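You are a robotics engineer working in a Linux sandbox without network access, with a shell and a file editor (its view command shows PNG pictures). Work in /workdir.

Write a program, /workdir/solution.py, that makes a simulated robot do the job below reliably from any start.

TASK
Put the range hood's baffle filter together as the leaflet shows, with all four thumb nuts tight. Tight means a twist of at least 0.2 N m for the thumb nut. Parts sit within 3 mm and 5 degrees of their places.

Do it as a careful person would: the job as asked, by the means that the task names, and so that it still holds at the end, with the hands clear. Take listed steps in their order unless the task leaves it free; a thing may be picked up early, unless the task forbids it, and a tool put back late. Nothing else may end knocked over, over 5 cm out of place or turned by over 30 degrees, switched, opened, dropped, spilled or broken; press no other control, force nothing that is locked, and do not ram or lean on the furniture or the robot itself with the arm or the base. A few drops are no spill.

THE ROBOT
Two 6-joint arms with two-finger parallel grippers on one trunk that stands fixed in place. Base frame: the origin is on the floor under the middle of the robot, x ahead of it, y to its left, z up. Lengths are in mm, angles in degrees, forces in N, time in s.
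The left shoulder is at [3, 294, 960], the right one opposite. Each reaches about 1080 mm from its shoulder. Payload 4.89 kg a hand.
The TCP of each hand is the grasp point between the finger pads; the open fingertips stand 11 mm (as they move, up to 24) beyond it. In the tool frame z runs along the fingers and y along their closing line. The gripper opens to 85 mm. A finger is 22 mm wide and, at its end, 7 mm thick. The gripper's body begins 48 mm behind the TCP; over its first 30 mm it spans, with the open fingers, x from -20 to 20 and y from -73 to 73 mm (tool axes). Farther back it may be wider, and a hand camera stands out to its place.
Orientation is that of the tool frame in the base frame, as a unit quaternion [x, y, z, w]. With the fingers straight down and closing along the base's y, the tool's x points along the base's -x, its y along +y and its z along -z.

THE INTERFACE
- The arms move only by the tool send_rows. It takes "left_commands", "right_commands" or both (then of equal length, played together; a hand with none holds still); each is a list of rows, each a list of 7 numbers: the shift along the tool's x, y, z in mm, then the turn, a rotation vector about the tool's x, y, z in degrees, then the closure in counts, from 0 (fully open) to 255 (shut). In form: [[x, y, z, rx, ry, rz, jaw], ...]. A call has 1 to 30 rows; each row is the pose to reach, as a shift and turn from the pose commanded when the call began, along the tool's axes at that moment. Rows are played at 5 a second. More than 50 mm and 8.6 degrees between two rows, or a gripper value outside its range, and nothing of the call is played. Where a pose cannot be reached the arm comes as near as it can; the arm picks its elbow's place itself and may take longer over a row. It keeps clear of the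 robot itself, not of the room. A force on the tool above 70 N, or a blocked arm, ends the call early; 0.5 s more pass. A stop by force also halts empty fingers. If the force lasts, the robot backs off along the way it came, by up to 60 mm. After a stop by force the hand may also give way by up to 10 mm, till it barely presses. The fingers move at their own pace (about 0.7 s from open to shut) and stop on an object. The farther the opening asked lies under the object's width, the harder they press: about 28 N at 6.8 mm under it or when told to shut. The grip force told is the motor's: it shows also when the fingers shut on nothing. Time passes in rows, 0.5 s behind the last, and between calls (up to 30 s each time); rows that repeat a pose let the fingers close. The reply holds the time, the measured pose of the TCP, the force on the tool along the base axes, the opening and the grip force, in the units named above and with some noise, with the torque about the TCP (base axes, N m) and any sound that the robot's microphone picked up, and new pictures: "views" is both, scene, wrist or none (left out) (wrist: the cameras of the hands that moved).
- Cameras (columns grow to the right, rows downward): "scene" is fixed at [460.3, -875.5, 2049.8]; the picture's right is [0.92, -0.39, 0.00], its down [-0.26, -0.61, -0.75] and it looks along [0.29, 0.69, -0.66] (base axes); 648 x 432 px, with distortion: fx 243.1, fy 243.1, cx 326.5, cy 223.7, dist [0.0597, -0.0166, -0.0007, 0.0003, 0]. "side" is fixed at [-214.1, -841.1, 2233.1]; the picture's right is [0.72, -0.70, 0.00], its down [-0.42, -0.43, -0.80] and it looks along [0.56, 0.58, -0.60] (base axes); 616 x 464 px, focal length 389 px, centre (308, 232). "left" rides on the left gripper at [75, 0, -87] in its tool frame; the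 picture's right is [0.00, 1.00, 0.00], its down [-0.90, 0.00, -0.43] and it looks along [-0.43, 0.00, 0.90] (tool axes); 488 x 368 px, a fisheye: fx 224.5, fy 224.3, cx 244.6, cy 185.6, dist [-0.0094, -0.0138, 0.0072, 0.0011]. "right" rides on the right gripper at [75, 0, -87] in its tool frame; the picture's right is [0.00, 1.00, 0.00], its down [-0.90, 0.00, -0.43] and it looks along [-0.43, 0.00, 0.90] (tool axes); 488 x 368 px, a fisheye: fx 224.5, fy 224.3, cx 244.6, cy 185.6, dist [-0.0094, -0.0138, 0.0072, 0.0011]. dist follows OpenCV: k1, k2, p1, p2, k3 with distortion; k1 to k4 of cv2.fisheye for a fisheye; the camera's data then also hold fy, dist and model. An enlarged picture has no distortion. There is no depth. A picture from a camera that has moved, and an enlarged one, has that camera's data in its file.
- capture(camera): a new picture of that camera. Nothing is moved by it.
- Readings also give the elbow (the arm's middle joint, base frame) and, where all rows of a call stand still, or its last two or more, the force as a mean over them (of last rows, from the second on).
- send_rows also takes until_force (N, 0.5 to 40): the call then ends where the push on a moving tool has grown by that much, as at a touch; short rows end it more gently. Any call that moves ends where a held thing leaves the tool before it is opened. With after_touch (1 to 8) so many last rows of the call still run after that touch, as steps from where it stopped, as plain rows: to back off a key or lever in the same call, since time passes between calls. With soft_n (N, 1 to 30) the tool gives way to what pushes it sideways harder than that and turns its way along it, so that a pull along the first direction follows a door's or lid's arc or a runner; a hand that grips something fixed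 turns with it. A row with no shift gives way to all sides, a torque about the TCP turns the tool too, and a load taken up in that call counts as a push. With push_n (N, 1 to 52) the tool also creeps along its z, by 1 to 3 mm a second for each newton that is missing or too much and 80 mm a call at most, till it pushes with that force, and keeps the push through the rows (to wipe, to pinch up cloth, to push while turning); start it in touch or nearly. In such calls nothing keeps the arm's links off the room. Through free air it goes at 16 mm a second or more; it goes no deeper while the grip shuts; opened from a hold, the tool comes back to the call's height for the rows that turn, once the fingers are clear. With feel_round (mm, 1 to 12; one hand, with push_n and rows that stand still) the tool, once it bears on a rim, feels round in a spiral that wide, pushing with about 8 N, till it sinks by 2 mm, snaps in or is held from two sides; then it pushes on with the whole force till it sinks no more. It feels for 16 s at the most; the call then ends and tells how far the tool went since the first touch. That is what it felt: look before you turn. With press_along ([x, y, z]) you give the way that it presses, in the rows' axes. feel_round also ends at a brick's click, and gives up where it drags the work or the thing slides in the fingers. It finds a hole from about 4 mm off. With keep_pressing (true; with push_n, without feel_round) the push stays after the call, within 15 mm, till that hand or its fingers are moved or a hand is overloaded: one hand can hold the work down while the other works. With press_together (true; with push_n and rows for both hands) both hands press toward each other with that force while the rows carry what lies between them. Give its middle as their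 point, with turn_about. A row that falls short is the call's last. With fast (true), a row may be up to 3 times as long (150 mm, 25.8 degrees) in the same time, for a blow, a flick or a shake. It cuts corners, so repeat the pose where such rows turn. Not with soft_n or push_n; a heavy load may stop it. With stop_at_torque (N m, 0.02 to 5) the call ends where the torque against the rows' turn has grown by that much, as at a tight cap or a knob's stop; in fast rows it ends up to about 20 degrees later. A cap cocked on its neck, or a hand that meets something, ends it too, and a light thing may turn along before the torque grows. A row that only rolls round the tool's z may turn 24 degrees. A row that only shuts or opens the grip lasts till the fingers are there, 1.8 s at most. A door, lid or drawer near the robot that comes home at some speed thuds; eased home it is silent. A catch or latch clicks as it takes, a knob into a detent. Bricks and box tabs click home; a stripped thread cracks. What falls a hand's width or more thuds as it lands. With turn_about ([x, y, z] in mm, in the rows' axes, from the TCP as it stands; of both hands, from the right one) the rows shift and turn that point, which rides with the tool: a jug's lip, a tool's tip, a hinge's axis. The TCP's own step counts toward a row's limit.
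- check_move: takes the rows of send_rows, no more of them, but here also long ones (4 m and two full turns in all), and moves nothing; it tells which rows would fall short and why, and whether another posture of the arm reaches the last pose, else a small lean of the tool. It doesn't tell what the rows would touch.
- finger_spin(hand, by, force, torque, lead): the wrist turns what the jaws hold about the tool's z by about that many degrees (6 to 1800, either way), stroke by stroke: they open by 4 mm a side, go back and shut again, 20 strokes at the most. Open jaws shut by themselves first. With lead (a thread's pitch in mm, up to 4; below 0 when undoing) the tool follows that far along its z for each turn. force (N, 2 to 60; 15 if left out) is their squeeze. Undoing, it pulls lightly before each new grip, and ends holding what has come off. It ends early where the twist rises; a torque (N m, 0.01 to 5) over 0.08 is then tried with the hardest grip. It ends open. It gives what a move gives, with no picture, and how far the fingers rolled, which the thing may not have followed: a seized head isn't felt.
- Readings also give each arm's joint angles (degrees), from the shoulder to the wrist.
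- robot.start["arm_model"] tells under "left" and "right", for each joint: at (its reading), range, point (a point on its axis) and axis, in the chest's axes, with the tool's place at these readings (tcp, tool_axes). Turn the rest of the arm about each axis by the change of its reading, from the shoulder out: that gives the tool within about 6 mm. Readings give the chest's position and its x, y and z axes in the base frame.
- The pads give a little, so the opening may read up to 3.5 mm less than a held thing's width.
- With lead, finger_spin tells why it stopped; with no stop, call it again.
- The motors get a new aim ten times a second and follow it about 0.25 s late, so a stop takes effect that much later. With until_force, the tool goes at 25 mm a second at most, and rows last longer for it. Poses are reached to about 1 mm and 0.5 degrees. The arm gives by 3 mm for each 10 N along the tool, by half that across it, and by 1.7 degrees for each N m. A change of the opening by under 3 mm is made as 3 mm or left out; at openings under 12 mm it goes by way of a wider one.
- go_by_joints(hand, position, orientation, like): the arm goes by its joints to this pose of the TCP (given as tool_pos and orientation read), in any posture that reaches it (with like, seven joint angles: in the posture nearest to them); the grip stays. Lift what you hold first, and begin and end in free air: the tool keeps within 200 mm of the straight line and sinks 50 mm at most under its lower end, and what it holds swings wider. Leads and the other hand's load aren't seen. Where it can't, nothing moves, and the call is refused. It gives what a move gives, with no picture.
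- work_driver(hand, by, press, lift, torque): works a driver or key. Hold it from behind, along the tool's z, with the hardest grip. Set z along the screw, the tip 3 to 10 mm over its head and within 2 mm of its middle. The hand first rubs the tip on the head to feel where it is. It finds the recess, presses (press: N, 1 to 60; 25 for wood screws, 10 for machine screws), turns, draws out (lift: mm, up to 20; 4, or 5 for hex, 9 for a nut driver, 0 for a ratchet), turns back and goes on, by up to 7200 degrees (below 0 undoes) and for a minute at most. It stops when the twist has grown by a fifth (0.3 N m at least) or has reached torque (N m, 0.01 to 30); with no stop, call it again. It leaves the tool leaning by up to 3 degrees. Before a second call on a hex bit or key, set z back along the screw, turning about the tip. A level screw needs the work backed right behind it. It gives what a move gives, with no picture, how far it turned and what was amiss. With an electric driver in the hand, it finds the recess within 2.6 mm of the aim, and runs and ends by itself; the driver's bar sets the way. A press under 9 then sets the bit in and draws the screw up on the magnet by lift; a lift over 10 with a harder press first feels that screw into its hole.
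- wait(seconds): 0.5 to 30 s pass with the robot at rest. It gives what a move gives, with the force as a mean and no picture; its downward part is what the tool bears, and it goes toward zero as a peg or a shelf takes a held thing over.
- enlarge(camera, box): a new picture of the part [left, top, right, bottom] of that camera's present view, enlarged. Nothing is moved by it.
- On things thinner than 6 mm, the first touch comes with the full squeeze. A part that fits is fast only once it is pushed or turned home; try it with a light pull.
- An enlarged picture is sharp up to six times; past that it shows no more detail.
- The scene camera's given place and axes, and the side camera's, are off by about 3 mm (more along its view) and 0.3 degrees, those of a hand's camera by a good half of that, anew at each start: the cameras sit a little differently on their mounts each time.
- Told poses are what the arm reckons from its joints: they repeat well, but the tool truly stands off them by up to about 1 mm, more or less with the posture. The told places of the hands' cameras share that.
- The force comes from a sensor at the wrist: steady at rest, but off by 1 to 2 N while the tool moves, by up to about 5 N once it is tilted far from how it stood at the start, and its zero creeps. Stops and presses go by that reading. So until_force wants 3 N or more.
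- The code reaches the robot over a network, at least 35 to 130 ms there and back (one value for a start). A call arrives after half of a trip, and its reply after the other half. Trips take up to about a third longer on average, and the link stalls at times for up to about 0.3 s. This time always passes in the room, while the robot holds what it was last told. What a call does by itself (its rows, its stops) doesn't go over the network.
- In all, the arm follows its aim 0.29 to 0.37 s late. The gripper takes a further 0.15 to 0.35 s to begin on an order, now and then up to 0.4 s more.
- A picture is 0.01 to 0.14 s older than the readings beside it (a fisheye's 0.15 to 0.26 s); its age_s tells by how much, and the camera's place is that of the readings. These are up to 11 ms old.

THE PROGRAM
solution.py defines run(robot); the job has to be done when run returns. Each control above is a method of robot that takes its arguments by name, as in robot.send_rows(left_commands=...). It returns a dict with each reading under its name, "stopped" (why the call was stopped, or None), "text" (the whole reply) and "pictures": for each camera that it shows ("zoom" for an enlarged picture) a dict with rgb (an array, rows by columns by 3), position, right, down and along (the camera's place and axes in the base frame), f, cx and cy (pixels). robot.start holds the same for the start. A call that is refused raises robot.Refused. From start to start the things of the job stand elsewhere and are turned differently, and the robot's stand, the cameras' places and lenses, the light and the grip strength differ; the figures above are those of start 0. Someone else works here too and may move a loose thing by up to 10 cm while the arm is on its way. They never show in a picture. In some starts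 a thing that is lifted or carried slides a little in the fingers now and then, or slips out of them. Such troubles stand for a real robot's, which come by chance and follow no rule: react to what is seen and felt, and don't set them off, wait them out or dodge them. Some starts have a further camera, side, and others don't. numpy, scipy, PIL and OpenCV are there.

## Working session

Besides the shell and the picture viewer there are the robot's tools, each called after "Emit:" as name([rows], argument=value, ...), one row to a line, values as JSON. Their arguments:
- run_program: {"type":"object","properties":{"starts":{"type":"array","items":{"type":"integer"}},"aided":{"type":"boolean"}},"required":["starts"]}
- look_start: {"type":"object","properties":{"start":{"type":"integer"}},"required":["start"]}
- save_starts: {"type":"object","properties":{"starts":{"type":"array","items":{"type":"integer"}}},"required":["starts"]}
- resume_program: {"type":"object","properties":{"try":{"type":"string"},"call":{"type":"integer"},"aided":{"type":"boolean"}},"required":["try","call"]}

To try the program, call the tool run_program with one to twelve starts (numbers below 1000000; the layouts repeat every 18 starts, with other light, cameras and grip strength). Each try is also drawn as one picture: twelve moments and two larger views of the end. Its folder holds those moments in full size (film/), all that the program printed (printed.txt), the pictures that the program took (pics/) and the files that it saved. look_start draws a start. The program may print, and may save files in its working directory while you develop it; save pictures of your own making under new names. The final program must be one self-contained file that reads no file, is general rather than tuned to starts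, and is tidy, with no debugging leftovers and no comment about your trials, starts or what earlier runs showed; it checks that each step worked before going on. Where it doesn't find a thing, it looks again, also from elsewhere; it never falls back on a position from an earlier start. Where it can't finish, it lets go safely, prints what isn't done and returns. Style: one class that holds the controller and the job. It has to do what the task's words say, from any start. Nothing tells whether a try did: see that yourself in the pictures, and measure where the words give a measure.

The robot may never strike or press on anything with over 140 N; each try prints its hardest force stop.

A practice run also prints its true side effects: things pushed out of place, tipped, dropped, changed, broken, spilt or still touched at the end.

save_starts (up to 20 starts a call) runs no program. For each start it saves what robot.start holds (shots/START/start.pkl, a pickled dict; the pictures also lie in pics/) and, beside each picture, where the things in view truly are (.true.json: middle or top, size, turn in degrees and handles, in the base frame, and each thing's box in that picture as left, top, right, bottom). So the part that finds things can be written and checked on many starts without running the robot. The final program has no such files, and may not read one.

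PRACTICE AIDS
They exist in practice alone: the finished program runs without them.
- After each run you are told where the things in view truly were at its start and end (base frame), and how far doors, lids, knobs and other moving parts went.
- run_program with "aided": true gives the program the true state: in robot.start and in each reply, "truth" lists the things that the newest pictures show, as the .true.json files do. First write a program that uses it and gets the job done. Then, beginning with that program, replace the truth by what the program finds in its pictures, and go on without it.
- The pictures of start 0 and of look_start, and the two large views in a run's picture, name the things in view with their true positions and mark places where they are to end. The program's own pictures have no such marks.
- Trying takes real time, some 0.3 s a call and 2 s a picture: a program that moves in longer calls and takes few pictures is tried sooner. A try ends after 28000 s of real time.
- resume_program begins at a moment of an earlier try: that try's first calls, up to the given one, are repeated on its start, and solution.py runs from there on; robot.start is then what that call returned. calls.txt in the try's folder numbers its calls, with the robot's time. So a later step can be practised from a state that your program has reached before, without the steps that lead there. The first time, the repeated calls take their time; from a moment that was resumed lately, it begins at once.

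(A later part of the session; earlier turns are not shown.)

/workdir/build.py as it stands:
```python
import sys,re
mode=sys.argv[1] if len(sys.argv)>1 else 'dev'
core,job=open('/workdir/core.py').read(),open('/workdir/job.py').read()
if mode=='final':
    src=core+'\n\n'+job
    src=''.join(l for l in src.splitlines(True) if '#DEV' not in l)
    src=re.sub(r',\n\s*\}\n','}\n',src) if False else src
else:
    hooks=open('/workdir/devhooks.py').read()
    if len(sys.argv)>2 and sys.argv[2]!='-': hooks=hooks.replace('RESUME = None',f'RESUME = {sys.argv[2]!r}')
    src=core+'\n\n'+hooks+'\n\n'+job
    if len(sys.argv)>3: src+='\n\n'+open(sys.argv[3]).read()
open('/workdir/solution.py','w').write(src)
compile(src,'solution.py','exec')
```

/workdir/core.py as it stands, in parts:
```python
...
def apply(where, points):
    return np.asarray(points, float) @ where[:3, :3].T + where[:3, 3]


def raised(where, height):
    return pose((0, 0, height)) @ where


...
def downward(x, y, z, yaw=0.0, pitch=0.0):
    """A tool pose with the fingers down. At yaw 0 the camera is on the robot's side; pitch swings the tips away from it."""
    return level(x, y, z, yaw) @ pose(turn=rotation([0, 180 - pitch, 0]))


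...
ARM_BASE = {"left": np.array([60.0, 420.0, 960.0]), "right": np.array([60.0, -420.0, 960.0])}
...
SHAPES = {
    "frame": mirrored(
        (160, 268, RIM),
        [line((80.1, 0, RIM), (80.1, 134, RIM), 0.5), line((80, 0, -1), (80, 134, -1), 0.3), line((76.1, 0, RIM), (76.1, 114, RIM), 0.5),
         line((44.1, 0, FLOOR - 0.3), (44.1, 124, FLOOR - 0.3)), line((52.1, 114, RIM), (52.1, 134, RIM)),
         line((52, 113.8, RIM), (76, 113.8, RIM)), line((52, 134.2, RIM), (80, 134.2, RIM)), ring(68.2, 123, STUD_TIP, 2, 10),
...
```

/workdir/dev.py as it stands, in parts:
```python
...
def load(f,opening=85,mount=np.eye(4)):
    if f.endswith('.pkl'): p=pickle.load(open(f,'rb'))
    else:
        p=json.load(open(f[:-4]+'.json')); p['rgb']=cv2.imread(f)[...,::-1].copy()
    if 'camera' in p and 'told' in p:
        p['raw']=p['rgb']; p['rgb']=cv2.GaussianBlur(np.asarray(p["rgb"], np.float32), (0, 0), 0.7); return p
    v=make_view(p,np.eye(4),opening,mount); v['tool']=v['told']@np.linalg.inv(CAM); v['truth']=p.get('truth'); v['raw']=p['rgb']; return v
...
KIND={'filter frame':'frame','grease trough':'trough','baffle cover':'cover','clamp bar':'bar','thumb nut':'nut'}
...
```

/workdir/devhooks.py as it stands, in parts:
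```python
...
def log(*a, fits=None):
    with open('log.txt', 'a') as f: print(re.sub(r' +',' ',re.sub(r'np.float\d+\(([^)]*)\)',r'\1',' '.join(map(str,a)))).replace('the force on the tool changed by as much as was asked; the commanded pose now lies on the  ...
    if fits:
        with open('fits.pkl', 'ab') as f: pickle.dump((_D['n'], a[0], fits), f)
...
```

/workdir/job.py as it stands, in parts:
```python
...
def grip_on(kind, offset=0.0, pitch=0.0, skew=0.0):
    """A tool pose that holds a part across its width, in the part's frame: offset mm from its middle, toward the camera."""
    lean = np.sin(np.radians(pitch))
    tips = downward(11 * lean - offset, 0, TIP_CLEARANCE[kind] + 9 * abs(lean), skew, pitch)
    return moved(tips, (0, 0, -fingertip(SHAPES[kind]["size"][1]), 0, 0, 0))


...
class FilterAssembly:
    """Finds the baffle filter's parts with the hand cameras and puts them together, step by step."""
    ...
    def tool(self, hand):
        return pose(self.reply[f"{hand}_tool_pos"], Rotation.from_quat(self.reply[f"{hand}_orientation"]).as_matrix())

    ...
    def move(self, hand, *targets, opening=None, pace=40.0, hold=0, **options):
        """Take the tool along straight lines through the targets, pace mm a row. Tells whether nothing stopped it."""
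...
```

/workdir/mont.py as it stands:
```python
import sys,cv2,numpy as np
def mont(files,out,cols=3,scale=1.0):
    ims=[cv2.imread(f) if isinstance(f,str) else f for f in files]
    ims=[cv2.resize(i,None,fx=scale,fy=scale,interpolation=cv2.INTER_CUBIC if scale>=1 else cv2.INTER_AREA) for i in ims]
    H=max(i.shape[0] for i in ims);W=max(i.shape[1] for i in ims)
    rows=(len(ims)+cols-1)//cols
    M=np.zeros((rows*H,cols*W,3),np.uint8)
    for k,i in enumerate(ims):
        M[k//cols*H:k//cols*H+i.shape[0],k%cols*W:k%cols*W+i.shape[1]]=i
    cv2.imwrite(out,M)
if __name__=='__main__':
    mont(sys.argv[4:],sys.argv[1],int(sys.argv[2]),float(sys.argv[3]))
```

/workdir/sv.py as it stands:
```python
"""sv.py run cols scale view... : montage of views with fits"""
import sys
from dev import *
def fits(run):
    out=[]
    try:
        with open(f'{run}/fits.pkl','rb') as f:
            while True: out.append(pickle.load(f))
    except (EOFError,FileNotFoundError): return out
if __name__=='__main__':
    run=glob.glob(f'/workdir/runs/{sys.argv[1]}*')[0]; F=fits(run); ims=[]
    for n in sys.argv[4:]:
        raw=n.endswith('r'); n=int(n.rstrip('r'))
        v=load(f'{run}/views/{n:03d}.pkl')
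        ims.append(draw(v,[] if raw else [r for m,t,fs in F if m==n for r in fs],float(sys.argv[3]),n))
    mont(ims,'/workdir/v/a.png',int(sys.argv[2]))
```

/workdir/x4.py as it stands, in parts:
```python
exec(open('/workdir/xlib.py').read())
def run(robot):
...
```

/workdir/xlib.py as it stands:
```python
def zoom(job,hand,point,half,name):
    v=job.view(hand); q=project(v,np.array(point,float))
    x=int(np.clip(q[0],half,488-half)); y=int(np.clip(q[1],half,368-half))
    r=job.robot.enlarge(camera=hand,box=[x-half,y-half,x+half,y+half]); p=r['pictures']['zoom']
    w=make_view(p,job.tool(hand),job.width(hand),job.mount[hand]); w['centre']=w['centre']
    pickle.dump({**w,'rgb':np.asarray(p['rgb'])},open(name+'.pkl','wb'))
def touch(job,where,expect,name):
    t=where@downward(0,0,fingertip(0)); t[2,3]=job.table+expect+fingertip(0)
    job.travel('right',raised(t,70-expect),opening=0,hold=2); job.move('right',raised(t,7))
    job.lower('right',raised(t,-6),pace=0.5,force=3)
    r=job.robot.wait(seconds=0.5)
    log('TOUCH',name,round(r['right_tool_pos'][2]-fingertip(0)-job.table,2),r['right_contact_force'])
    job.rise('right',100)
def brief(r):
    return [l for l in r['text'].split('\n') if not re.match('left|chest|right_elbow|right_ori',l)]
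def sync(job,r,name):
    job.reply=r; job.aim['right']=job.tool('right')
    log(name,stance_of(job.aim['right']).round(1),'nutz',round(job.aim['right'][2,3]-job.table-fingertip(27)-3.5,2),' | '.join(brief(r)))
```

```bash
cd /workdir && cat > an3.py <<'E'
import sys,glob,re
from dev import *
for run in sorted(glob.glob(f'/workdir/runs/{sys.argv[1]}*'),key=lambda r:int(r.split('start')[-1])):
    L=open(run+'/log.txt').read().split('\n'); step=0;view=0;out=[];ref=None
    for i,l in enumerate(L):
        w=l.split()
        if not w: continue
        if w[0]=='view': view=int(w[1])
        if w[0]=='CHECKPOINT': step=int(w[1])
        if w[0]=='pick':
            kind=w[2]; how=eval(re.search(r'\(.*\)',l).group(0)); grip=None; n=0
        if w[0]=='held' and w[1]=='free':
            v=pickle.load(open(f'{run}/views/{view:03d}.pkl','rb'))
            import job_consts as J
            g=J.grip_on(kind,how[1],how[2]); nominal=v['tool']@np.linalg.inv(g)
            c=apply(nominal,[0,0,SHAPES[kind]['size'][2]/2])
            T=v['truth']; T=T['things'] if isinstance(T,dict) else T
            T=[t for t in T if KIND.get(t['name'])==kind]
            if not T: continue
            t=min(T,key=lambda t:np.linalg.norm(np.array(t['centre'])-c))
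            d=(np.array(t['centre'])-c)@nominal[:3,:3]
            n+=1
            if n<=2 and (np.abs(d).max()>1.8): out.append(f"{step}{kind[0]}v{view}#{n}{d.round(1)}")
    print(run.split('start')[-1],' '.join(out))
E
cat > job_consts.py <<'E'
from core import *
src=open('/workdir/job.py').read().split('class FilterAssembly')[0]
exec(src)
E
python3 an3.py 019; python3 -c "
import pickle
v=pickle.load(open('runs/019_start1/views/039.pkl','rb')); print(v['truth'][:3] if not isinstance(v['truth'],dict) else v['truth'])"
```

```text
1 1tv17#1[ 0.7  1.3 -3.9] 1tv18#2[ 0.7  1.  -4.4] 5cv39#1[-1.8  0.1 -5.5] 5cv40#2[-1.7  0.5 -5.1] 7cv47#1[-0.7  1.  -2.3] 7cv48#2[-0.7  0.4 -2.1] 12nv67#1[2.6 0.8 0.3] 12nv68#2[2.3 0.9 0.2] 13nv72#2[2.  0.4 0.3]
2 2tv23#1[ 2.9 -0.   1.4] 2tv24#2[ 2.  -0.7  1. ] 4tv41#1[-0.2 -0.2 -3.6] 4tv42#2[-0.1 -0.8 -3.6]
3 14nv86#1[ 0.  -0.9  3.6] 14nv87#2[-0.7  0.   3.5]
5 1tv17#1[-1.5 -1.8  0.4] 2tv22#2[ 0.7 -1.9 -0.1] 3tv32#1[20.5 -1.7  0.5] 3tv33#2[21.4 -2.   3.9] 4tv54#1[ 0.4 -2.4  1.1] 4tv55#2[-0.2 -1.9  1.6] 4tv72#1[ 1.  -2.   0.6] 4tv73#2[ 0.6 -1.9  0.4]
6 
7 
8 3tv27#1[-1.8 -0.2  0.4] 6cv45#1[-2.3 -0.2  0.3] 6cv46#2[-2.4 -0.5 -0. ]
9 
10 7cv44#1[-0.   0.3 -3.9] 7cv45#2[ 0.  -0.5 -3.4]
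12 2tv21#1[-1.6  0.5 -5. ] 2tv22#2[-1.2 -0.2 -5. ] 5cv35#1[-0.7 -0.5 -4.7] 5cv36#2[-0.2  0.2 -5.7] 8cv47#1[ 0.2 -0.  -5.5] 8cv48#2[-0.5 -0.3 -4.9] 9bv52#2[ 0.  -0.3 -2.2] 10bv68#1[-1.1  0.3 15.2] 10bv69#2[-0.6 -0.3 16.1] 11nv85#1[ 0.7 -0.6  3.6] 11nv86#2[ 0.2 -0.1  2.8]
13 
14 
[{'name': 'filter frame', 'centre': [812.0, -199.0, 763.0], 'size': [268.0, 160.0, 46.0], 'yaw': -91.0, 'tilt': 0, 'foot_top_z': [740.0, 786.0]}, {'name': 'grease trough', 'centre': [811.0, -291.0, 752.0], 'size': [36.0, 150.0, 15.0], 'yaw': -91.0, 'tilt': 0, 'foot_top_z': [745.0, 760.0]}, {'name': 'grease trough', 'centre': [811.0, -245.0, 752.0], 'size': [36.0, 150.0, 15.0], 'yaw': -91.0, 'tilt': 0, 'foot_top_z': [745.0, 760.0]}]
```

```bash
cd /workdir && awk '/CHECKPOINT 3 /,/CHECKPOINT 4 /' runs/019_start5/log.txt | cut -c1-230 | grep -v "  seen\| seen" | head -70; python3 sv.py 019_start5 3 1.3 28 29 30 31 32 33
```

```text
CHECKPOINT 3 clock 189.6 [('bar', 623, -200, 0.98), ('cover', 807, -529, 0.99), ('nut', 645, -528, 0.95), ('nut', 669, -410, 0.86), ('cover', 994, -497, 0.99), ('nut', 823, -591, 0.97), ('nut', 977, -377, 0.93), ('nut', 885, -717,
 move right [ 520. -480. 1030. -0. 0.] miss [-1. -0.4 -0.2 -0.11 0.34 -0.11] F [0.5, 0.9, 0.4] T [-0.11, 0.07, 0.0] w 0.0 19.0 None 194.1 
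 move left [861.7 110.5 864.4 -65.5 0. ] miss [-0.26 -1.15 0.8 0. 0. 0. ] F [-0.5, -0.5, 0.2] T [0.08, -0.07, 0.0] w 85.2 0.0 None 198.9 
 view 23
pick left trough (0, 0, 0, 0) False 63.3 [864.58 110.19 739.4 0. 0. -65.75]
 move left [864.6 110.2 823.3 -65.7 0. ] miss [-0.23 -0.19 0.4 0. 0. 0.01] F [-1.0, 0.2, 0.5] T [-0.03, -0.16, -0.01] w 44.4 0.1 None 201.8 
 move left [864.6 110.2 790.3 -65.7 0. ] miss [-0.33 -0.46 1. 0. 0. 0.01] F [-0.1, -0.4, 0.5] T [0.05, -0.01, -0.01] w 44.4 0.0 None 203.6 
 view 24
 under 0.62 [ 0.06 0.05 0.87 0.01 -0.04 0.03]
 move left [864.6 110.2 768.3 -65.7 0. ] miss [-0.45 -0.18 0. -0.16 -0.03 0.01] F [-0.2, -0.7, 0.7] T [0.11, -0.04, 0.0] w 44.4 0.1 None 205.5 
 move left [864.6 110. 768.3 -65.8 0. ] miss [-0.32 -0.13 -0.1 0. 0.01 0.01] F [-0.3, -0.6, 0.7] T [0.09, -0.05, 0.0] w 36.0 24.1 None 208.2 
 move left [864.6 109.9 830.3 -65.8 0. ] miss [ 0.49 -0.21 0.4 0. 0.01 0.01] F [-0.4, 0.1, -0.1] T [-0.01, -0.06, -0.04] w 36.0 24.5 None 210.0 
spot 3.602205586293056 [806.34 67.49 739.4 0. 0. -0. ]
 move left [806.3 67.5 830.3 -0. 0. ] miss [-0.06 0.21 -0.3 0. -0.11 0. ] F [-0.1, -0.1, -1.0] T [0.02, 0.0, -0.01] w 36.0 24.7 None 213.4 
 move left [806.3 67.5 790.3 -0. 0. ] miss [ 0.04 0.41 0.2 0. -0.11 0.11] F [0.1, -0.3, 0.0] T [0.05, 0.01, 0.01] w 36.0 24.5 None 214.8 
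 move left [806.3 67.5 766.3 -0. 0. ] miss [-0.36 0.31 -2.2 0. -0.11 0. ] F [-0.6, 0.1, 2.6] T [0.02, -0.1, 0.0] w 36.0 24.8 None 217.2 
 move left [806.4 67.6 767. -0. 0. ] miss [ 0.15 -0.78 0.66 0. -0.08 0. ] F [-0.1, -0.2, 1.0] T [0.05, -0.01, 0.0] w 46.1 0.0 None 219.3 
 move left [806.4 67.3 864.4 -0. 0.1] miss [ 0.1 0.75 1. 0. -0.06 0. ] F [-0.3, -0.4, 0.6] T [0.06, -0.04, -0.03] w 46.1 0.0 None 220.7 
 move left [ 450. 350. 1050. -0. 0.] miss [-0.6 0.4 -0.7 0.11 0.23 0.11] F [0.1, 0.0, 0.2] T [0.01, 0.0, -0.02] w 46.1 0.1 None 225.3 
 move right [806.3 67.5 864.4 -0. 0. ] miss [-0.76 -0.69 -0.3 0. 0. 0. ] F [-0.6, 0.6, 1.0] T [-0.09, -0.09, 0.0] w 84.7 0.0 None 230.7 
 view 25
pick right trough (0, 0, 0, 0) True 0.0 [805.97 68.47 739.4 0. 0. 0.25]
 move right [806. 68.5 823.3 0.3 0. ] miss [-0.23 0.03 -0.5 -0. 0. -0.09] F [0.3, 0.1, 0.7] T [-0.01, 0.03, 0.02] w 43.9 0.1 None 233.5 
 move right [806. 68.5 790.3 0.3 0. ] miss [-0.24 0.23 -0.2 -0. 0. -0.09] F [0.2, 0.1, 0.5] T [-0.01, 0.04, 0.01] w 43.9 0.0 None 235.3 
 view 26
 under 0.11 [-5.62 5.57 1.74 0.01 -0.02 3.22]
 move right [806. 68.5 864.4 0.3 0. ] miss [-0.26 -0.04 0.2 -0. 0. -0.07] F [-0.1, 0.4, -0.4] T [-0.05, -0.01, -0.02] w 43.9 0.1 None 236.5 
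 move right [806. 68.5 864.4 0.3 0. ] miss [-0.44 0.13 0.1 -0. 0. -0.09] F [0.0, 0.3, -0.3] T [-0.02, 0.01, -0.02] w 85.2 0.0 None 239.0 
 view 27
 move right [ 520. -480. 1030. -0. 0.] miss [ 0.2 -0.1 0.2 -0.11 0. 0.11] F [0.5, 0.0, 0.0] T [0.0, 0.09, -0.01] w 85.2 0.0 None 245.2 
 move left [950.3 135.3 864.4 -69.6 12. ] miss [ 0.68 -0.17 0.37 0.07 0.06 -0.2 ] F [0.5, -0.5, 1.6] T [0.12, 0.09, -0.01] w 85.2 0.0 None 250.2 
 view 28
pick left trough (0, 0, 33, 0) False 115.7 [959.18 98.46 739.4 0. 0. -88.99]
 move left [957.2 105.6 824.5 -89. 33. ] miss [ 0.58 0.62 0.35 0.12 -0.02 -0.04] F [1.3, -0.9, 2.1] T [0.32, 0.15, -0.05] w 43.9 0.0 None 253.3 
 move left [959.1 104.9 791.5 -89. 33. ] miss [-23.46 0.44 -37.34 -1.43 -0.06 1.01] F [1.5, -1.5, 1.5] T [0.3, 0.18, -0.09] w 43.9 0.1 stopped in row 4 (left hand): the arm was blocked (forearm on something outside); the commanded
 view 29
 under 0.58 [-0.4 -1.56 2.31 -0.01 -0.1 -0.29]
 move left [959.1 104.9 769.5 -89. 33. ] miss [-35.55 1.74 -55.36 -1.45 -0.04 0.93] F [1.6, -1.4, 2.5] T [0.38, 0.2, -0.12] w 43.9 0.0 stopped in row 9 (left hand): the arm was blocked (forearm on something outside); the commanded
 move left [958.9 106. 864.4 -89. 33. ] miss [ 0.49 -0.4 -0.44 -0.19 0.15 0.06] F [1.1, -1.0, 1.4] T [0.24, 0.15, -0.1] w 43.9 0.1 None 259.8 
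 move left [ 450. 350. 1050. -0. 0.] miss [ 0.1 -0.2 -0.2 0.23 0.23 0.11] F [0.8, -0.4, 1.2] T [0.04, 0.12, -0.03] w 43.9 0.1 None 265.0 
 move right [816. 137.6 864.4 -0.2 12. ] miss [-0.11 -0.42 1.97 -0. 0.07 0.17] F [0.6, 0.3, 0.4] T [-0.02, 0.11, -0.01] w 85.2 0.0 None 270.6 
 view 30
pick right trough (0, 22, 6, 0) True 10.4 [831.96 138.57 739.4 0. 0. 0.2 ]
 move right [805.5 136.1 824.1 0.2 6. ] miss [ 0.04 -1. 1.22 0.36 0.04 0.18] F [0.8, 1.0, 1.3] T [-0.12, 0.15, -0.02] w 44.4 0.0 None 273.7 
 move right [807.1 137.3 791.1 0.2 6. ] miss [-0.08 -0.09 1.03 0.36 0.04 0.18] F [0.2, -0.1, 0.2] T [0.02, 0.03, 0.01] w 44.4 0.1 None 275.5 
 view 31
 under 0.43 [ 1.21 0.19 0.72 -0. -0.04 0.03]
 move right [808.7 138.5 769.1 0.2 6. ] miss [-0.27 -0.19 0.14 -0. -0.07 -0.26] F [-0.2, 0.1, 0.7] T [-0.01, -0.01, 0.0] w 44.4 0.1 None 277.4 
 move right [808.8 138.4 769.1 0.3 6. ] miss [-0.19 -0.13 0.1 0.01 -0.05 -0.18] F [-0.4, 0.3, 0.4] T [-0.05, -0.05, -0.02] w 36.0 24.2 None 279.4 
 move right [804.1 134.8 831.1 0.3 6. ] miss [ 0.4 -0. 0.48 0.01 0.08 -0.13] F [0.0, 0.0, -1.0] T [0.01, 0.04, -0.02] w 36.0 23.8 None 281.2 
 move right [ 822.6 -128. 831.1 1.2 6. ] miss [0.34 0.01 0.38 0.08 0.04 0.28] F [0.0, -0.2, 0.2] T [0.04, 0.06, -0.01] w 36.0 24.8 None 284.7 
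 view 32
 held free 0.39 [-7.94 0.04 5. 0.07 -8.6 0.61]
 held 0.39 0.3 [-7.94 0.04 5. 0.07 -8.6 0.61]
 frame free 0.6 [ 0.54 0.09 0.39 -0.09 -0.13 0. ]
 frame 0.59 [ 0.46 0.03 0.4 -0.02 -0.02 0. ]
 move right [ 834.9 -127.6 802.1 0.6 -2.6] miss [ 0.38 0.28 -0.46 -0.02 -0.31 0.25] F [0.1, -0.1, 2.3] T [-0.05, -0.12, -0.03] w 36.0 24.3 None 286.6 
 view 33
 held free 0.36 [ 1.66 -0.14 -0.66 0. 0.24 0.22]
 held 0.41 0.41 [-2.05 -0.08 -0. 0. -0. 0.24]
 frame free 0.61 [-0.19 -0.14 0.31 -0.03 -0.17 -0.03]
 frame 0.6 [-0.24 -0.13 0.27 -0.02 -0.03 -0.01]
 move right [ 836.7 -127.5 802.1 0.3 -2.6] miss [-0.03 0.14 0.12 -0.12 -0.08 0. ] F [-1.3, -0.1, 1.9] T [0.0, -0.14, 0.0] w 36.0 23.9 None 288.0 
 move right [ 836.7 -127.5 776.1 0.3 -2.6] miss [-0.28 -0.06 -1.01 -0. -0.31 -0.11] F [-0.9, -0.3, 4.6] T [0.0, -0.17, 0.07] w 36.0 24.9 None 292.4 
insert trough (0, 0) gap 4.98 short 5.97 [-0.06 -0.07 -5.98 -0.12 -0.31 -0.12]
 move right [ 836.7 -127.5 776.1 0.3 -2.6] miss [-0.18 -0.16 -1.01 -0. -0.42 -0.11] F [-0.4, -0.2, 0.4] T [0.04, -0.07, 0.01] w 40.1 0.0 None 294.5 
 move right [ 836.7 -127.6 808.4 0.4 -2.5] miss [-0. -0.21 1.1 -0.24 0.16 -0.08] F [0.3, 0.7, 0.2] T [-0.08, 0.04, -0.02] w 40.1 0.1 None 296.1 
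 move right [ 816.1 -128.2 819.6 1.2 0. ] miss [-0.22 -0.17 0.6 -0.23 0.46 0.16] F [0.5, 0.0, -0.1] T [0.02, 0.07, -0.01] w 0.0 19.1 None 298.1 
 move right [ 816.1 -128.2 778.4 1.2 0. ] miss [-0.02 -0.17 0.6 -0. 0.11 0.16] F [0.6, -0.2, 0.4] T [0.03, 0.08, 0.01] w 0.0 18.7 None 300.8 
 move right [ 816.1 -128.2 760.4 1.2 0. ] miss [ -0.33 0.02 -10.4 0. 0. 0.16] F [0.8, 0.4, 1.7] T [-0.06, 0.14, -0.01] w 0.0 15.1 stopped in row 12 (right hand): TOUCH 303.9 
```

View /workdir/v/a.png

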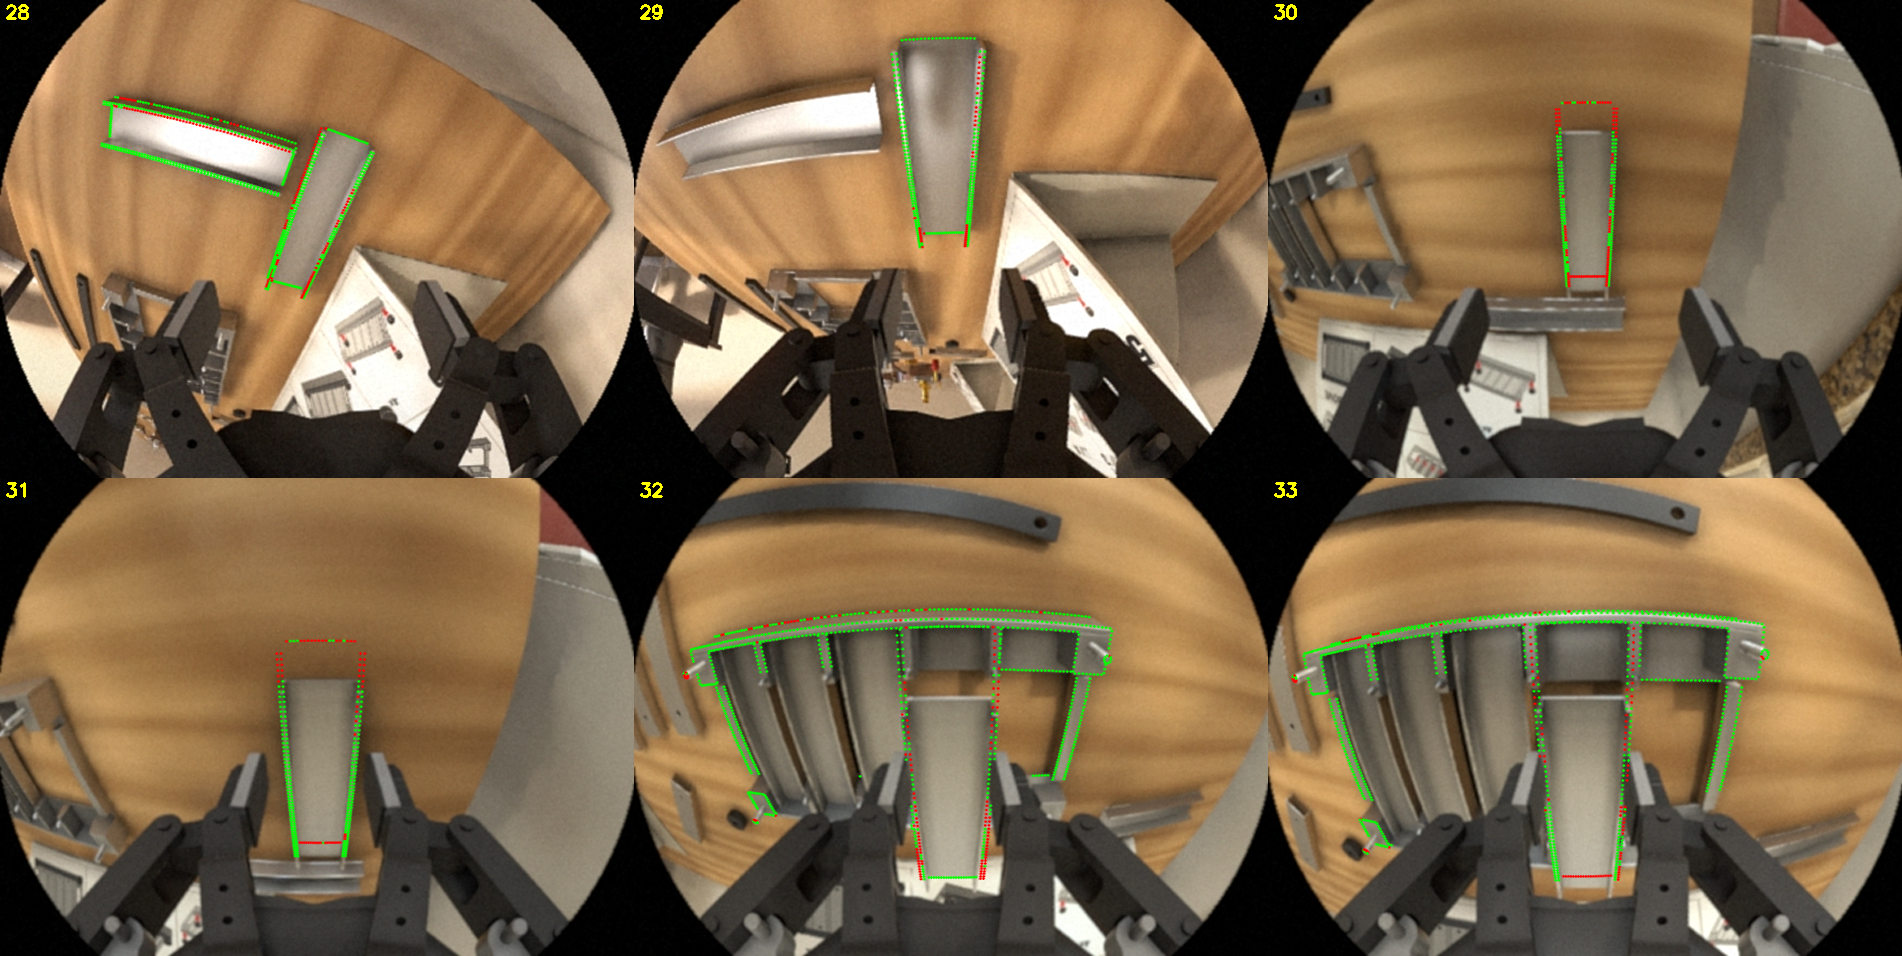

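```bash
cd /workdir && for r in runs/0*; do [ -f $r/log.txt ] && grep -B3 "left the tool" $r/log.txt | cut -c1-250 | sed "s|^|${r#runs/} |" | grep -v "view\|under"; done
```

```text
019_start1  move left [906. 82.6 768.2 -4.4 0. ] miss [ 0.26 -0.02 0.08 0.11 0.03 -0.07] F [-0.7, 0.0, 0.2] T [-0.01, -0.1, 0.01] w 35.9 36.2 None 203.7 
019_start1  move left [902.2 84.1 830.3 -4.4 0. ] miss [-0.15 -0.17 0.4 0.11 -0.09 -0.05] F [-0.4, 0.4, -0.9] T [-0.05, -0.05, -0.01] w 35.9 36.0 None 205.5 
019_start1 spot 4.598478916848516 [819.31 44.24 739.4 0. 0. -0. ]
019_start1  move left [819.3 44.2 830.3 -0. 0. ] miss [ 0.21 0.86 0.4 -0.46 0.23 0.11] F [-0.7, 0.4, 0.4] T [-0.06, -0.07, 0.0] w 27.5 0.2 stopped in row 6 (left hand): the held thing left the tool; the commanded pose is now the measured one 207.5 
019_start10  move right [ 990.4 -500.2 767.7 -0. 6. ] miss [ 0.01 -0.1 -0.15 -0.23 -0.07 -0.02] F [0.1, -0.3, -0.9] T [0.07, -0.01, 0.02] w 34.8 0.0 None 817.9 
019_start10  move right [ 990.4 -500.2 767.8 -0. 6. ] miss [ 0.01 -0.07 -0.11 0.22 0.18 -0.14] F [0.8, 0.3, -0.8] T [-0.01, 0.09, 0.0] w 26.9 34.0 None 819.9 
019_start10  move right [ 990.4 -500.2 829.7 0. 6. ] miss [-0.44 -0.15 -0.51 0.22 0.12 -0.11] F [0.1, -0.6, -1.5] T [0.1, 0.01, 0.02] w 16.1 0.0 stopped in row 5 (right hand): the held thing left the tool; the commanded pose is now the measured one 821.8 
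019_start12  move right [ 726.8 -359.8 767.1 -0. 0. ] miss [0.4 0.48 0.04 0. 0. 0.31] F [-0.3, -0.2, 0.3] T [0.01, -0.02, 0.02] w 34.8 0.1 None 721.4 
019_start12  move right [ 726.7 -359.6 767.1 -0.1 0. ] miss [ 0.78 -0.37 0.03 -0. 0. -0.35] F [0.1, -0.2, 0.4] T [0.0, 0.04, 0.02] w 26.7 40.2 None 723.7 
019_start12  move right [ 726.4 -359.7 829.1 -0. 0. ] miss [ 0.04 -0.16 -0.06 -0. 0. -0.25] F [0.3, -0.4, -0.4] T [0.04, 0.04, 0.0] w 15.7 0.0 stopped in row 5 (right hand): the held thing left the tool; the commanded pose is now the measured one 725.5 
019_start2  move right [ 759.5 -424.3 768.4 -1. 0. ] miss [ 0.19 0.47 0. -0. 0. -0.05] F [-0.5, 1.0, 1.8] T [-0.14, -0.06, 0.0] w 44.1 0.1 None 363.5 
019_start2  move right [ 759.4 -424.1 768.4 -1. 0. ] miss [ 0.13 0.33 -0.1 0. 0. 0.08] F [-0.6, 0.8, 1.5] T [-0.12, -0.1, 0.0] w 35.9 36.9 None 365.8 
019_start2  move right [ 759.4 -424. 830.4 -1. 0. ] miss [-0.21 0.13 0.8 -0. -0.11 0.06] F [-0.2, 1.7, 0.4] T [-0.24, -0.02, -0.01] w 27.3 0.1 stopped in row 5 (right hand): the held thing left the tool; the commanded pose is now the measured one 367.4 
019_start3  move right [797.5 82.3 768.4 0.3 0. ] miss [-0.45 -0.27 -0.2 -0. 0.23 0.19] F [0.2, 0.0, -0.2] T [0.03, 0.04, 0.03] w 44.4 0.1 None 277.4 
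019_start3  move right [797.6 82.2 768.5 0.3 -0.1] miss [-0.31 -0.19 -0.24 -0. 0.16 0.14] F [0.1, 0.4, 0.3] T [-0.04, 0.0, 0.02] w 36.0 35.1 None 279.9 
019_start3  move right [797.7 82.1 830.4 0.2 -0.1] miss [ 0.08 -0.33 0.3 -0. 0.11 0.09] F [0.9, 0.2, -0.7] T [-0.01, 0.12, 0.03] w 36.0 35.3 None 281.6 
019_start3  move right [820.1 -58. 830.4 0.9 0. ] miss [ 0.97 5.58 0.3 0. -0.34 0.28] F [1.4, 0.4, -0.8] T [-0.05, 0.23, 0.03] w 27.6 0.0 stopped in row 6 (right hand): the held thing left the tool; the commanded pose is now the measured one 283.7 
019_start3 --
019_start3  move right [ 625.7 -197.6 765.2 80.5 0. ] miss [-0.44 0.24 -0.06 0.16 -0.01 0.17] F [-0.2, 0.2, 0.0] T [-0.01, -0.03, 0.02] w 24.0 0.1 None 510.1 
019_start3  move right [ 625.6 -197.4 765.3 80.5 0. ] miss [-0.31 0.17 0.06 0.16 -0.01 0.12] F [-0.2, 0.3, 0.3] T [-0.08, 0.03, 0.02] w 15.9 24.9 None 511.9 
019_start3  move right [ 625.6 -197.3 827.2 80.4 0. ] miss [-0.09 -0.31 -0.36 -0.17 -0.14 0.16] F [0.5, 0.1, -0.5] T [0.01, 0.07, -0.01] w 8.4 0.1 stopped in row 5 (right hand): the held thing left the tool; the commanded pose is now the measured one 513.9 
019_start3 --
019_start3  move right [ 622.6 -206.2 765.2 79.7 0. ] miss [ 0.09 0.15 0.34 0.09 0.07 -0.07] F [0.0, 0.4, -0.2] T [-0.04, 0.0, 0.01] w 24.0 0.0 None 531.5 
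019_start3  move right [ 622.5 -206.3 765.1 79.7 -0. ] miss [ 0.08 0.2 0.24 0.09 0.05 -0.05] F [0.0, 0.2, -0.1] T [-0.01, 0.02, 0.03] w 15.9 27.1 None 533.4 
019_start3  move right [ 622.4 -206.3 827.2 79.7 -0. ] miss [-0.41 -0.18 9.64 0.16 -0.05 -0.04] F [0.5, -0.1, -1.0] T [0.01, 0.07, -0.01] w 7.6 0.0 stopped in row 5 (right hand): the held thing left the tool; the commanded pose is now the measured one 534.9 
```

```bash
cd /workdir && awk '/CHECKPOINT 4 /,0' runs/019_start13/log.txt | cut -c1-230 | grep -v "  seen\| seen" | head -24; cat runs/019_start13/printed.txt | tail -5; head -c 1500 runs/019_start13/calls.txt
```

```text
CHECKPOINT 4 clock 242.1 [('cover', 695, -520, 1.0), ('cover', 692, -374, 0.98), ('nut', 639, -504, 0.89), ('cover', 901, -441, 1.0), ('nut', 818, -560, 0.93), ('nut', 883, -516, 0.92), ('nut', 945, -593, 0.88), ('nut', 787, -712,
 move right [ 520. -480. 1030. -0. 0.] miss [ 1.2 -0.7 1.7 -0.23 -0.23 0.34] F [0.2, 0.1, 0.5] T [0.02, 0.06, 0.01] w 0.0 23.2 None 246.5 
 move left [931.1 182.8 864.4 -15.6 0. ] miss [ 0.16 -1.09 -0.3 -0.13 -0.1 0.16] F [-0.1, 0.1, -0.3] T [-0.01, -0.01, 0.0] w 85.2 0.1 None 251.2 
 view 30
pick left trough (0, -22, 0, 0) False 66.1 [916.72 188.32 739.4 0. 0. -15.8 ]
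 move left [936. 182.9 823.3 -15.8 0. ] miss [-0.32 -0.59 -0.1 -0.02 -0.11 0.3 ] F [-0.2, 0.2, 0.0] T [-0.04, -0.01, 0.0] w 44.4 0.0 None 254.0 
 move left [937.9 182.3 790.3 -15.8 0. ] miss [ 0.16 -0.49 0.1 -0.02 -0.11 0.3 ] F [-0.4, 0.4, 0.1] T [-0.07, -0.07, 0.02] w 44.4 0.0 None 255.8 
 view 31
 under 0.62 [ 0.2 0.04 0.97 -0. -0.04 -0.07]
 move left [937.9 182.3 768.3 -15.8 0. ] miss [-0.79 -0.54 -5.1 -0.18 -0.44 -0.17] F [-0.4, 0.2, 0.1] T [-0.05, -0.05, 0.0] w 44.4 0.1 None 257.5 
 move left [932.7 183.2 864.4 -15.6 0.4] miss [ 0.85 0.63 4.99 -0.02 0.32 0. ] F [0.1, 0.3, -1.0] T [-0.05, 0.01, -0.01] w 44.4 0.1 None 258.8 
 move left [930.2 184.4 864.4 -15.8 0. ] miss [-0.34 -0.34 0.5 0.16 0.32 0.3 ] F [0.1, 0.4, -0.5] T [-0.06, 0.02, 0.0] w 85.2 0.1 None 260.6 
 view 32
pick left trough (0, -22, 0, 0) False 66.1 [916.57 188.7 739.4 0. 0. -15.81]
 move left [937.7 182.7 823.3 -15.8 0. ] miss [-0.21 -0.15 -0.9 -0.02 -0.11 -0.07] F [0.1, -0.2, 0.0] T [0.01, 0.01, 0.0] w 44.4 0.1 None 263.6 
 move left [937.7 182.7 790.3 -15.8 0. ] miss [ 0.33 -0.1 0. -0.03 -0.23 -0.07] F [-0.6, 0.0, -0.3] T [-0.02, -0.09, 0.0] w 44.4 0.1 None 265.3 
 view 33
 under 0.62 [ 0.36 -0.31 1.1 0. -0.05 -0.08]
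 move left [937.7 182.7 768.3 -15.8 0. ] miss [-0.84 -0.91 -3.6 0.08 -0.24 -0.07] F [-0.1, 0.0, 0.0] T [-0.01, -0.01, 0.01] w 44.4 0.0 None 267.0 
 move left [930.2 184.5 864.4 -15.8 0.1] miss [ 0.03 0.14 1.4 0.24 0.15 -0.05] F [0.1, 0.0, -0.7] T [0.0, 0.02, -0.01] w 44.4 0.1 None 268.3 
 move left [930. 184.8 864.4 -15.8 0. ] miss [-0.25 -0.23 1.3 0.24 0.08 -0.07] F [0.0, 0.2, 0.3] T [-0.03, 0.0, -0.01] w 85.2 0.1 None 270.1 
 view 34
pick left trough (0, -22, 0, 0) False 66.1 [916.59 188.61 739.4 0. 0. -15.87]
 move left [937.7 182.6 823.3 -15.9 0. ] miss [-0.03 0.43 0.2 0.15 0.21 0.35] F [0.0, -0.1, -0.1] T [0.0, 0.01, 0.0] w 44.0 0.0 None 273.1 
Not finished: a trough could not be seated.
1 2.5 s send_rows
2 6.6 s send_rows
3 13.1 s send_rows
4 18.4 s send_rows
5 24.7 s send_rows
6 28.2 s send_rows
7 33.0 s send_rows
8 39.3 s send_rows
9 43.6 s send_rows
10 47.6 s send_rows
11 50.3 s send_rows
12 53.0 s send_rows
13 54.1 s send_rows
14 57.6 s send_rows
15 63.0 s send_rows
16 66.5 s send_rows
17 68.4 s send_rows
18 72.5 s send_rows
19 76.3 s send_rows
20 78.0 s send_rows
21 79.8 s send_rows
22 81.8 s send_rows
23 83.5 s send_rows
24 87.2 s send_rows
25 88.8 s send_rows
26 90.0 s send_rows
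27 95.1 s send_rows
28 97.2 s send_rows
29 98.7 s send_rows
30 100.6 s send_rows
31 103.1 s send_rows
32 106.2 s send_rows
33 107.3 s send_rows
34 111.3 s send_rows
35 114.4 s send_rows
36 116.1 s send_rows
37 117.8 s send_rows
38 120.3 s send_rows
39 122.0 s send_rows
40 125.9 s send_rows
41 127.5 s send_rows
42 128.8 s send_rows
43 133.3 s send_rows
44 134.6 s send_rows
45 136.1 s send_rows
46 138.0 s send_rows
47 140.5 s send_rows
48 143.5 s send_rows
49 144.6 s send_rows
50 147.8 s send_rows
51 151.1 s send_rows
52 152.8 s send_rows
53 154.5 s send_rows
54 156.8 s send_rows
55 158.5 s send_rows
56 161.8 s send_rows
57 163.5 s send_rows
58 164.7 s send_rows
59 167.8 s send_rows
60 169.1 s send_rows
61 170.6 s send_rows
62 171.9 s send_rows
63 176.2 s send_rows
64 177.5 s send_rows
65 179.0 s send_rows
66 180.2 s send_rows
67 184.1 s send_rows
68 185.8 s send_rows
69 187.3 s send_rows
70 189.2 s send_rows
71 191.7 s send_rows
72 194.8 s send_rows
73 195.9 s send_rows
74 199.
```

```bash
cd /workdir && ls runs/019_start13 runs/019_start13/film; grep -n "257.5\|255.8\|242.1" runs/019_start13/calls.txt; cat runs/019_start13/film/*.json 2>/dev/null | head -20; cat mont.py
```

```text
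runs/019_start13:
calls.txt
film
film.png
fits.pkl
log.txt
pics
printed.txt
solution.py
state0.pkl
state1.pkl
state2.pkl
state3.pkl
state4.pkl
views

runs/019_start13/film:
00_0s.png
01_25s.png
02_48s.png
03_76s.png
04_101s.png
05_122s.png
06_151s.png
07_180s.png
08_226s.png
09_280s.png
10_327s.png
11_390s.png
93:93 242.1 s send_rows
97:97 255.8 s send_rows
98:98 257.5 s send_rows
import sys,cv2,numpy as np
def mont(files,out,cols=3,scale=1.0):
    ims=[cv2.imread(f) if isinstance(f,str) else f for f in files]
    ims=[cv2.resize(i,None,fx=scale,fy=scale,interpolation=cv2.INTER_CUBIC if scale>=1 else cv2.INTER_AREA) for i in ims]
    H=max(i.shape[0] for i in ims);W=max(i.shape[1] for i in ims)
    rows=(len(ims)+cols-1)//cols
    M=np.zeros((rows*H,cols*W,3),np.uint8)
    for k,i in enumerate(ims):
        M[k//cols*H:k//cols*H+i.shape[0],k%cols*W:k%cols*W+i.shape[1]]=i
    cv2.imwrite(out,M)
if __name__=='__main__':
    mont(sys.argv[4:],sys.argv[1],int(sys.argv[2]),float(sys.argv[3]))
```

View /workdir/start0/pics/000_side.png

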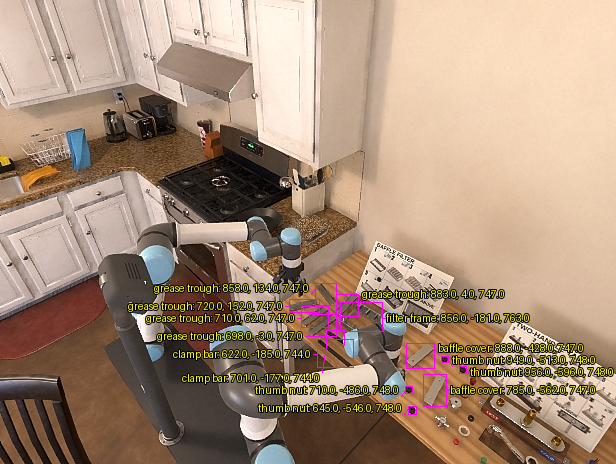

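```bash
cd /workdir && python3 mont.py v/a.png 2 1.0 runs/019_start13/film/09_280s.png runs/019_start13/film/10_327s.png && python3 -c "
import cv2; print(cv2.imread('/workdir/v/a.png').shape)"
```

```text
(400, 1280, 3)
```

View /workdir/v/a.png

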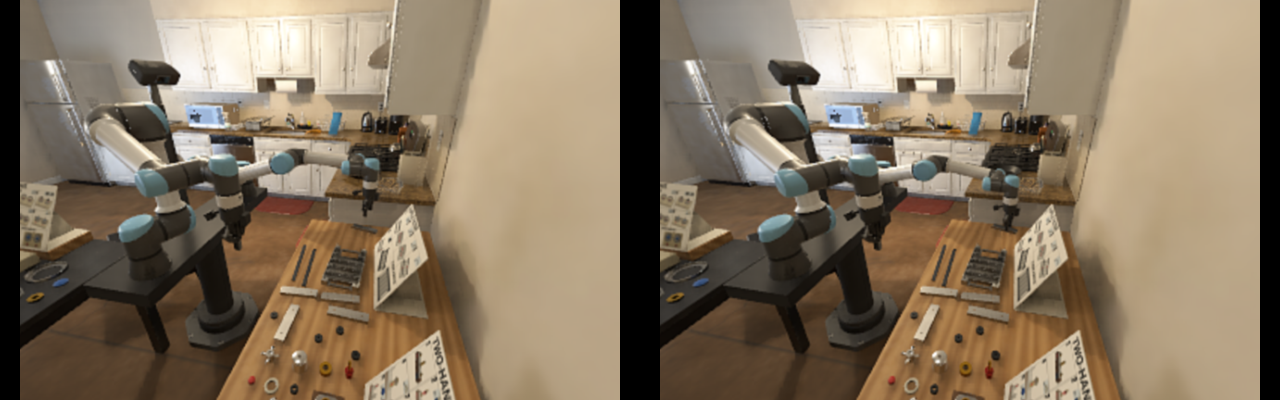

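```bash
cd /workdir && cp runs/019_start13/state4.pkl s13_4.pkl && cat > e1.py <<'E'
exec(open('/workdir/xlib.py').read())
def run(robot):
    job=FilterAssembly(robot); job.__dict__.update(pickle.load(open('/workdir/s13_4.pkl','rb')))
    for h in ARM_BASE: job.aim[h]=job.tool(h)
    job.opening['left']=44
    def rep(n): log(n,[l for l in job.reply['text'].split('\n') if not re.match('right|chest',l)])
    t=downward(937.9,182.3,768.3,-15.8,0)
    rep('start')
    job.move('left',t,pace=5,until_force=6); rep('down')
    job.reply=robot.wait(seconds=1); rep('wait')
    job.reply=robot.wait(seconds=2); rep('wait')
    job.aim['left']=job.tool('left')
    job.move('left',t,pace=5,hold=4); rep('again')
    p=robot.capture(camera='scene')
    robot.enlarge(camera='scene',box=[200,120,320,200])
    try: robot.enlarge(camera='side',box=[220,170,360,290])
    except Exception as e: log(e)
    job.move('left',raised(t,60),hold=3); rep('up')
    # trough end, enlarged
    for x,name in ((860,'a'),(900,'b')):
        job.move('left',downward(x+40,190,810,-15.8,0),hold=3,views='wrist')
        zoom(job,'left',[845,208.5,745],45,'z'+name)
E
python3 build.py dev - e1.py
```

```text
(no output)
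```

Emit:
resume_program(try="019_start13", call=97, aided=true)

```text
start 13: the program ran to its end; ended at 269 s after 12 calls; force stops 0; side effects: none; picture: runs/020_start13/film.png
truly, at the start (base frame, mm): filter frame middle [858.0, -179.0, 763.0], turned -94.0 degrees; grease trough middle [710.0, -5.0, 747.0], turned -89.0 degrees; grease trough middle [889.0, 32.0, 747.0], turned 69.0 degrees; grease trough middle [700.0, 199.0, 747.0], turned -80.0 degrees; grease trough middle [916.0, 189.0, 747.0], turned -106.0 degrees; grease trough middle [737.0, 116.0, 747.0], turned 89.0 degrees; baffle cover middle [692.0, -375.0, 747.0], turned -86.0 degrees; baffle cover middle [695.0, -522.0, 747.0], turned -4.0 degrees; baffle cover middle [861.0, -372.0, 747.0], turned -85.0 degrees; baffle cover middle [901.0, -443.0, 747.0], turned -93.0 degrees; clamp bar middle [635.0, -178.0, 744.0], turned -85.0 degrees; clamp bar middle [692.0, -202.0, 744.0], turned -86.0 degrees; thumb nut middle [637.0, -506.0, 748.0], turned -177.0 degrees; thumb nut middle [883.0, -518.0, 748.0], turned -149.0 degrees; thumb nut middle [817.0, -563.0, 748.0], turned -127.0 degrees; thumb nut middle [943.0, -594.0, 748.0], turned -114.0 degrees
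truly, at the end (base frame, mm): filter frame middle [858.0, -179.0, 763.0], turned -94.0 degrees; grease trough middle [852.0, -270.0, 752.0], turned -94.0 degrees; grease trough middle [857.0, -179.0, 752.0], turned 86.0 degrees; grease trough middle [860.0, -133.0, 752.0], turned -94.0 degrees; grease trough middle [916.0, 189.0, 747.0], turned -106.0 degrees; grease trough middle [855.0, -225.0, 752.0], turned 86.0 degrees; baffle cover middle [692.0, -375.0, 747.0], turned -86.0 degrees; baffle cover middle [695.0, -522.0, 747.0], turned -4.0 degrees; baffle cover middle [861.0, -372.0, 747.0], turned -85.0 degrees; baffle cover middle [901.0, -443.0, 747.0], turned -93.0 degrees; clamp bar middle [635.0, -178.0, 744.0], turned -85.0 degrees; clamp bar middle [692.0, -202.0, 744.0], turned -86.0 degrees; thumb nut middle [637.0, -506.0, 748.0], turned -177.0 degrees; thumb nut middle [883.0, -518.0, 748.0], turned -149.0 degrees; thumb nut middle [817.0, -563.0, 748.0], turned -127.0 degrees; thumb nut middle [943.0, -594.0, 748.0], turned -114.0 degrees
```

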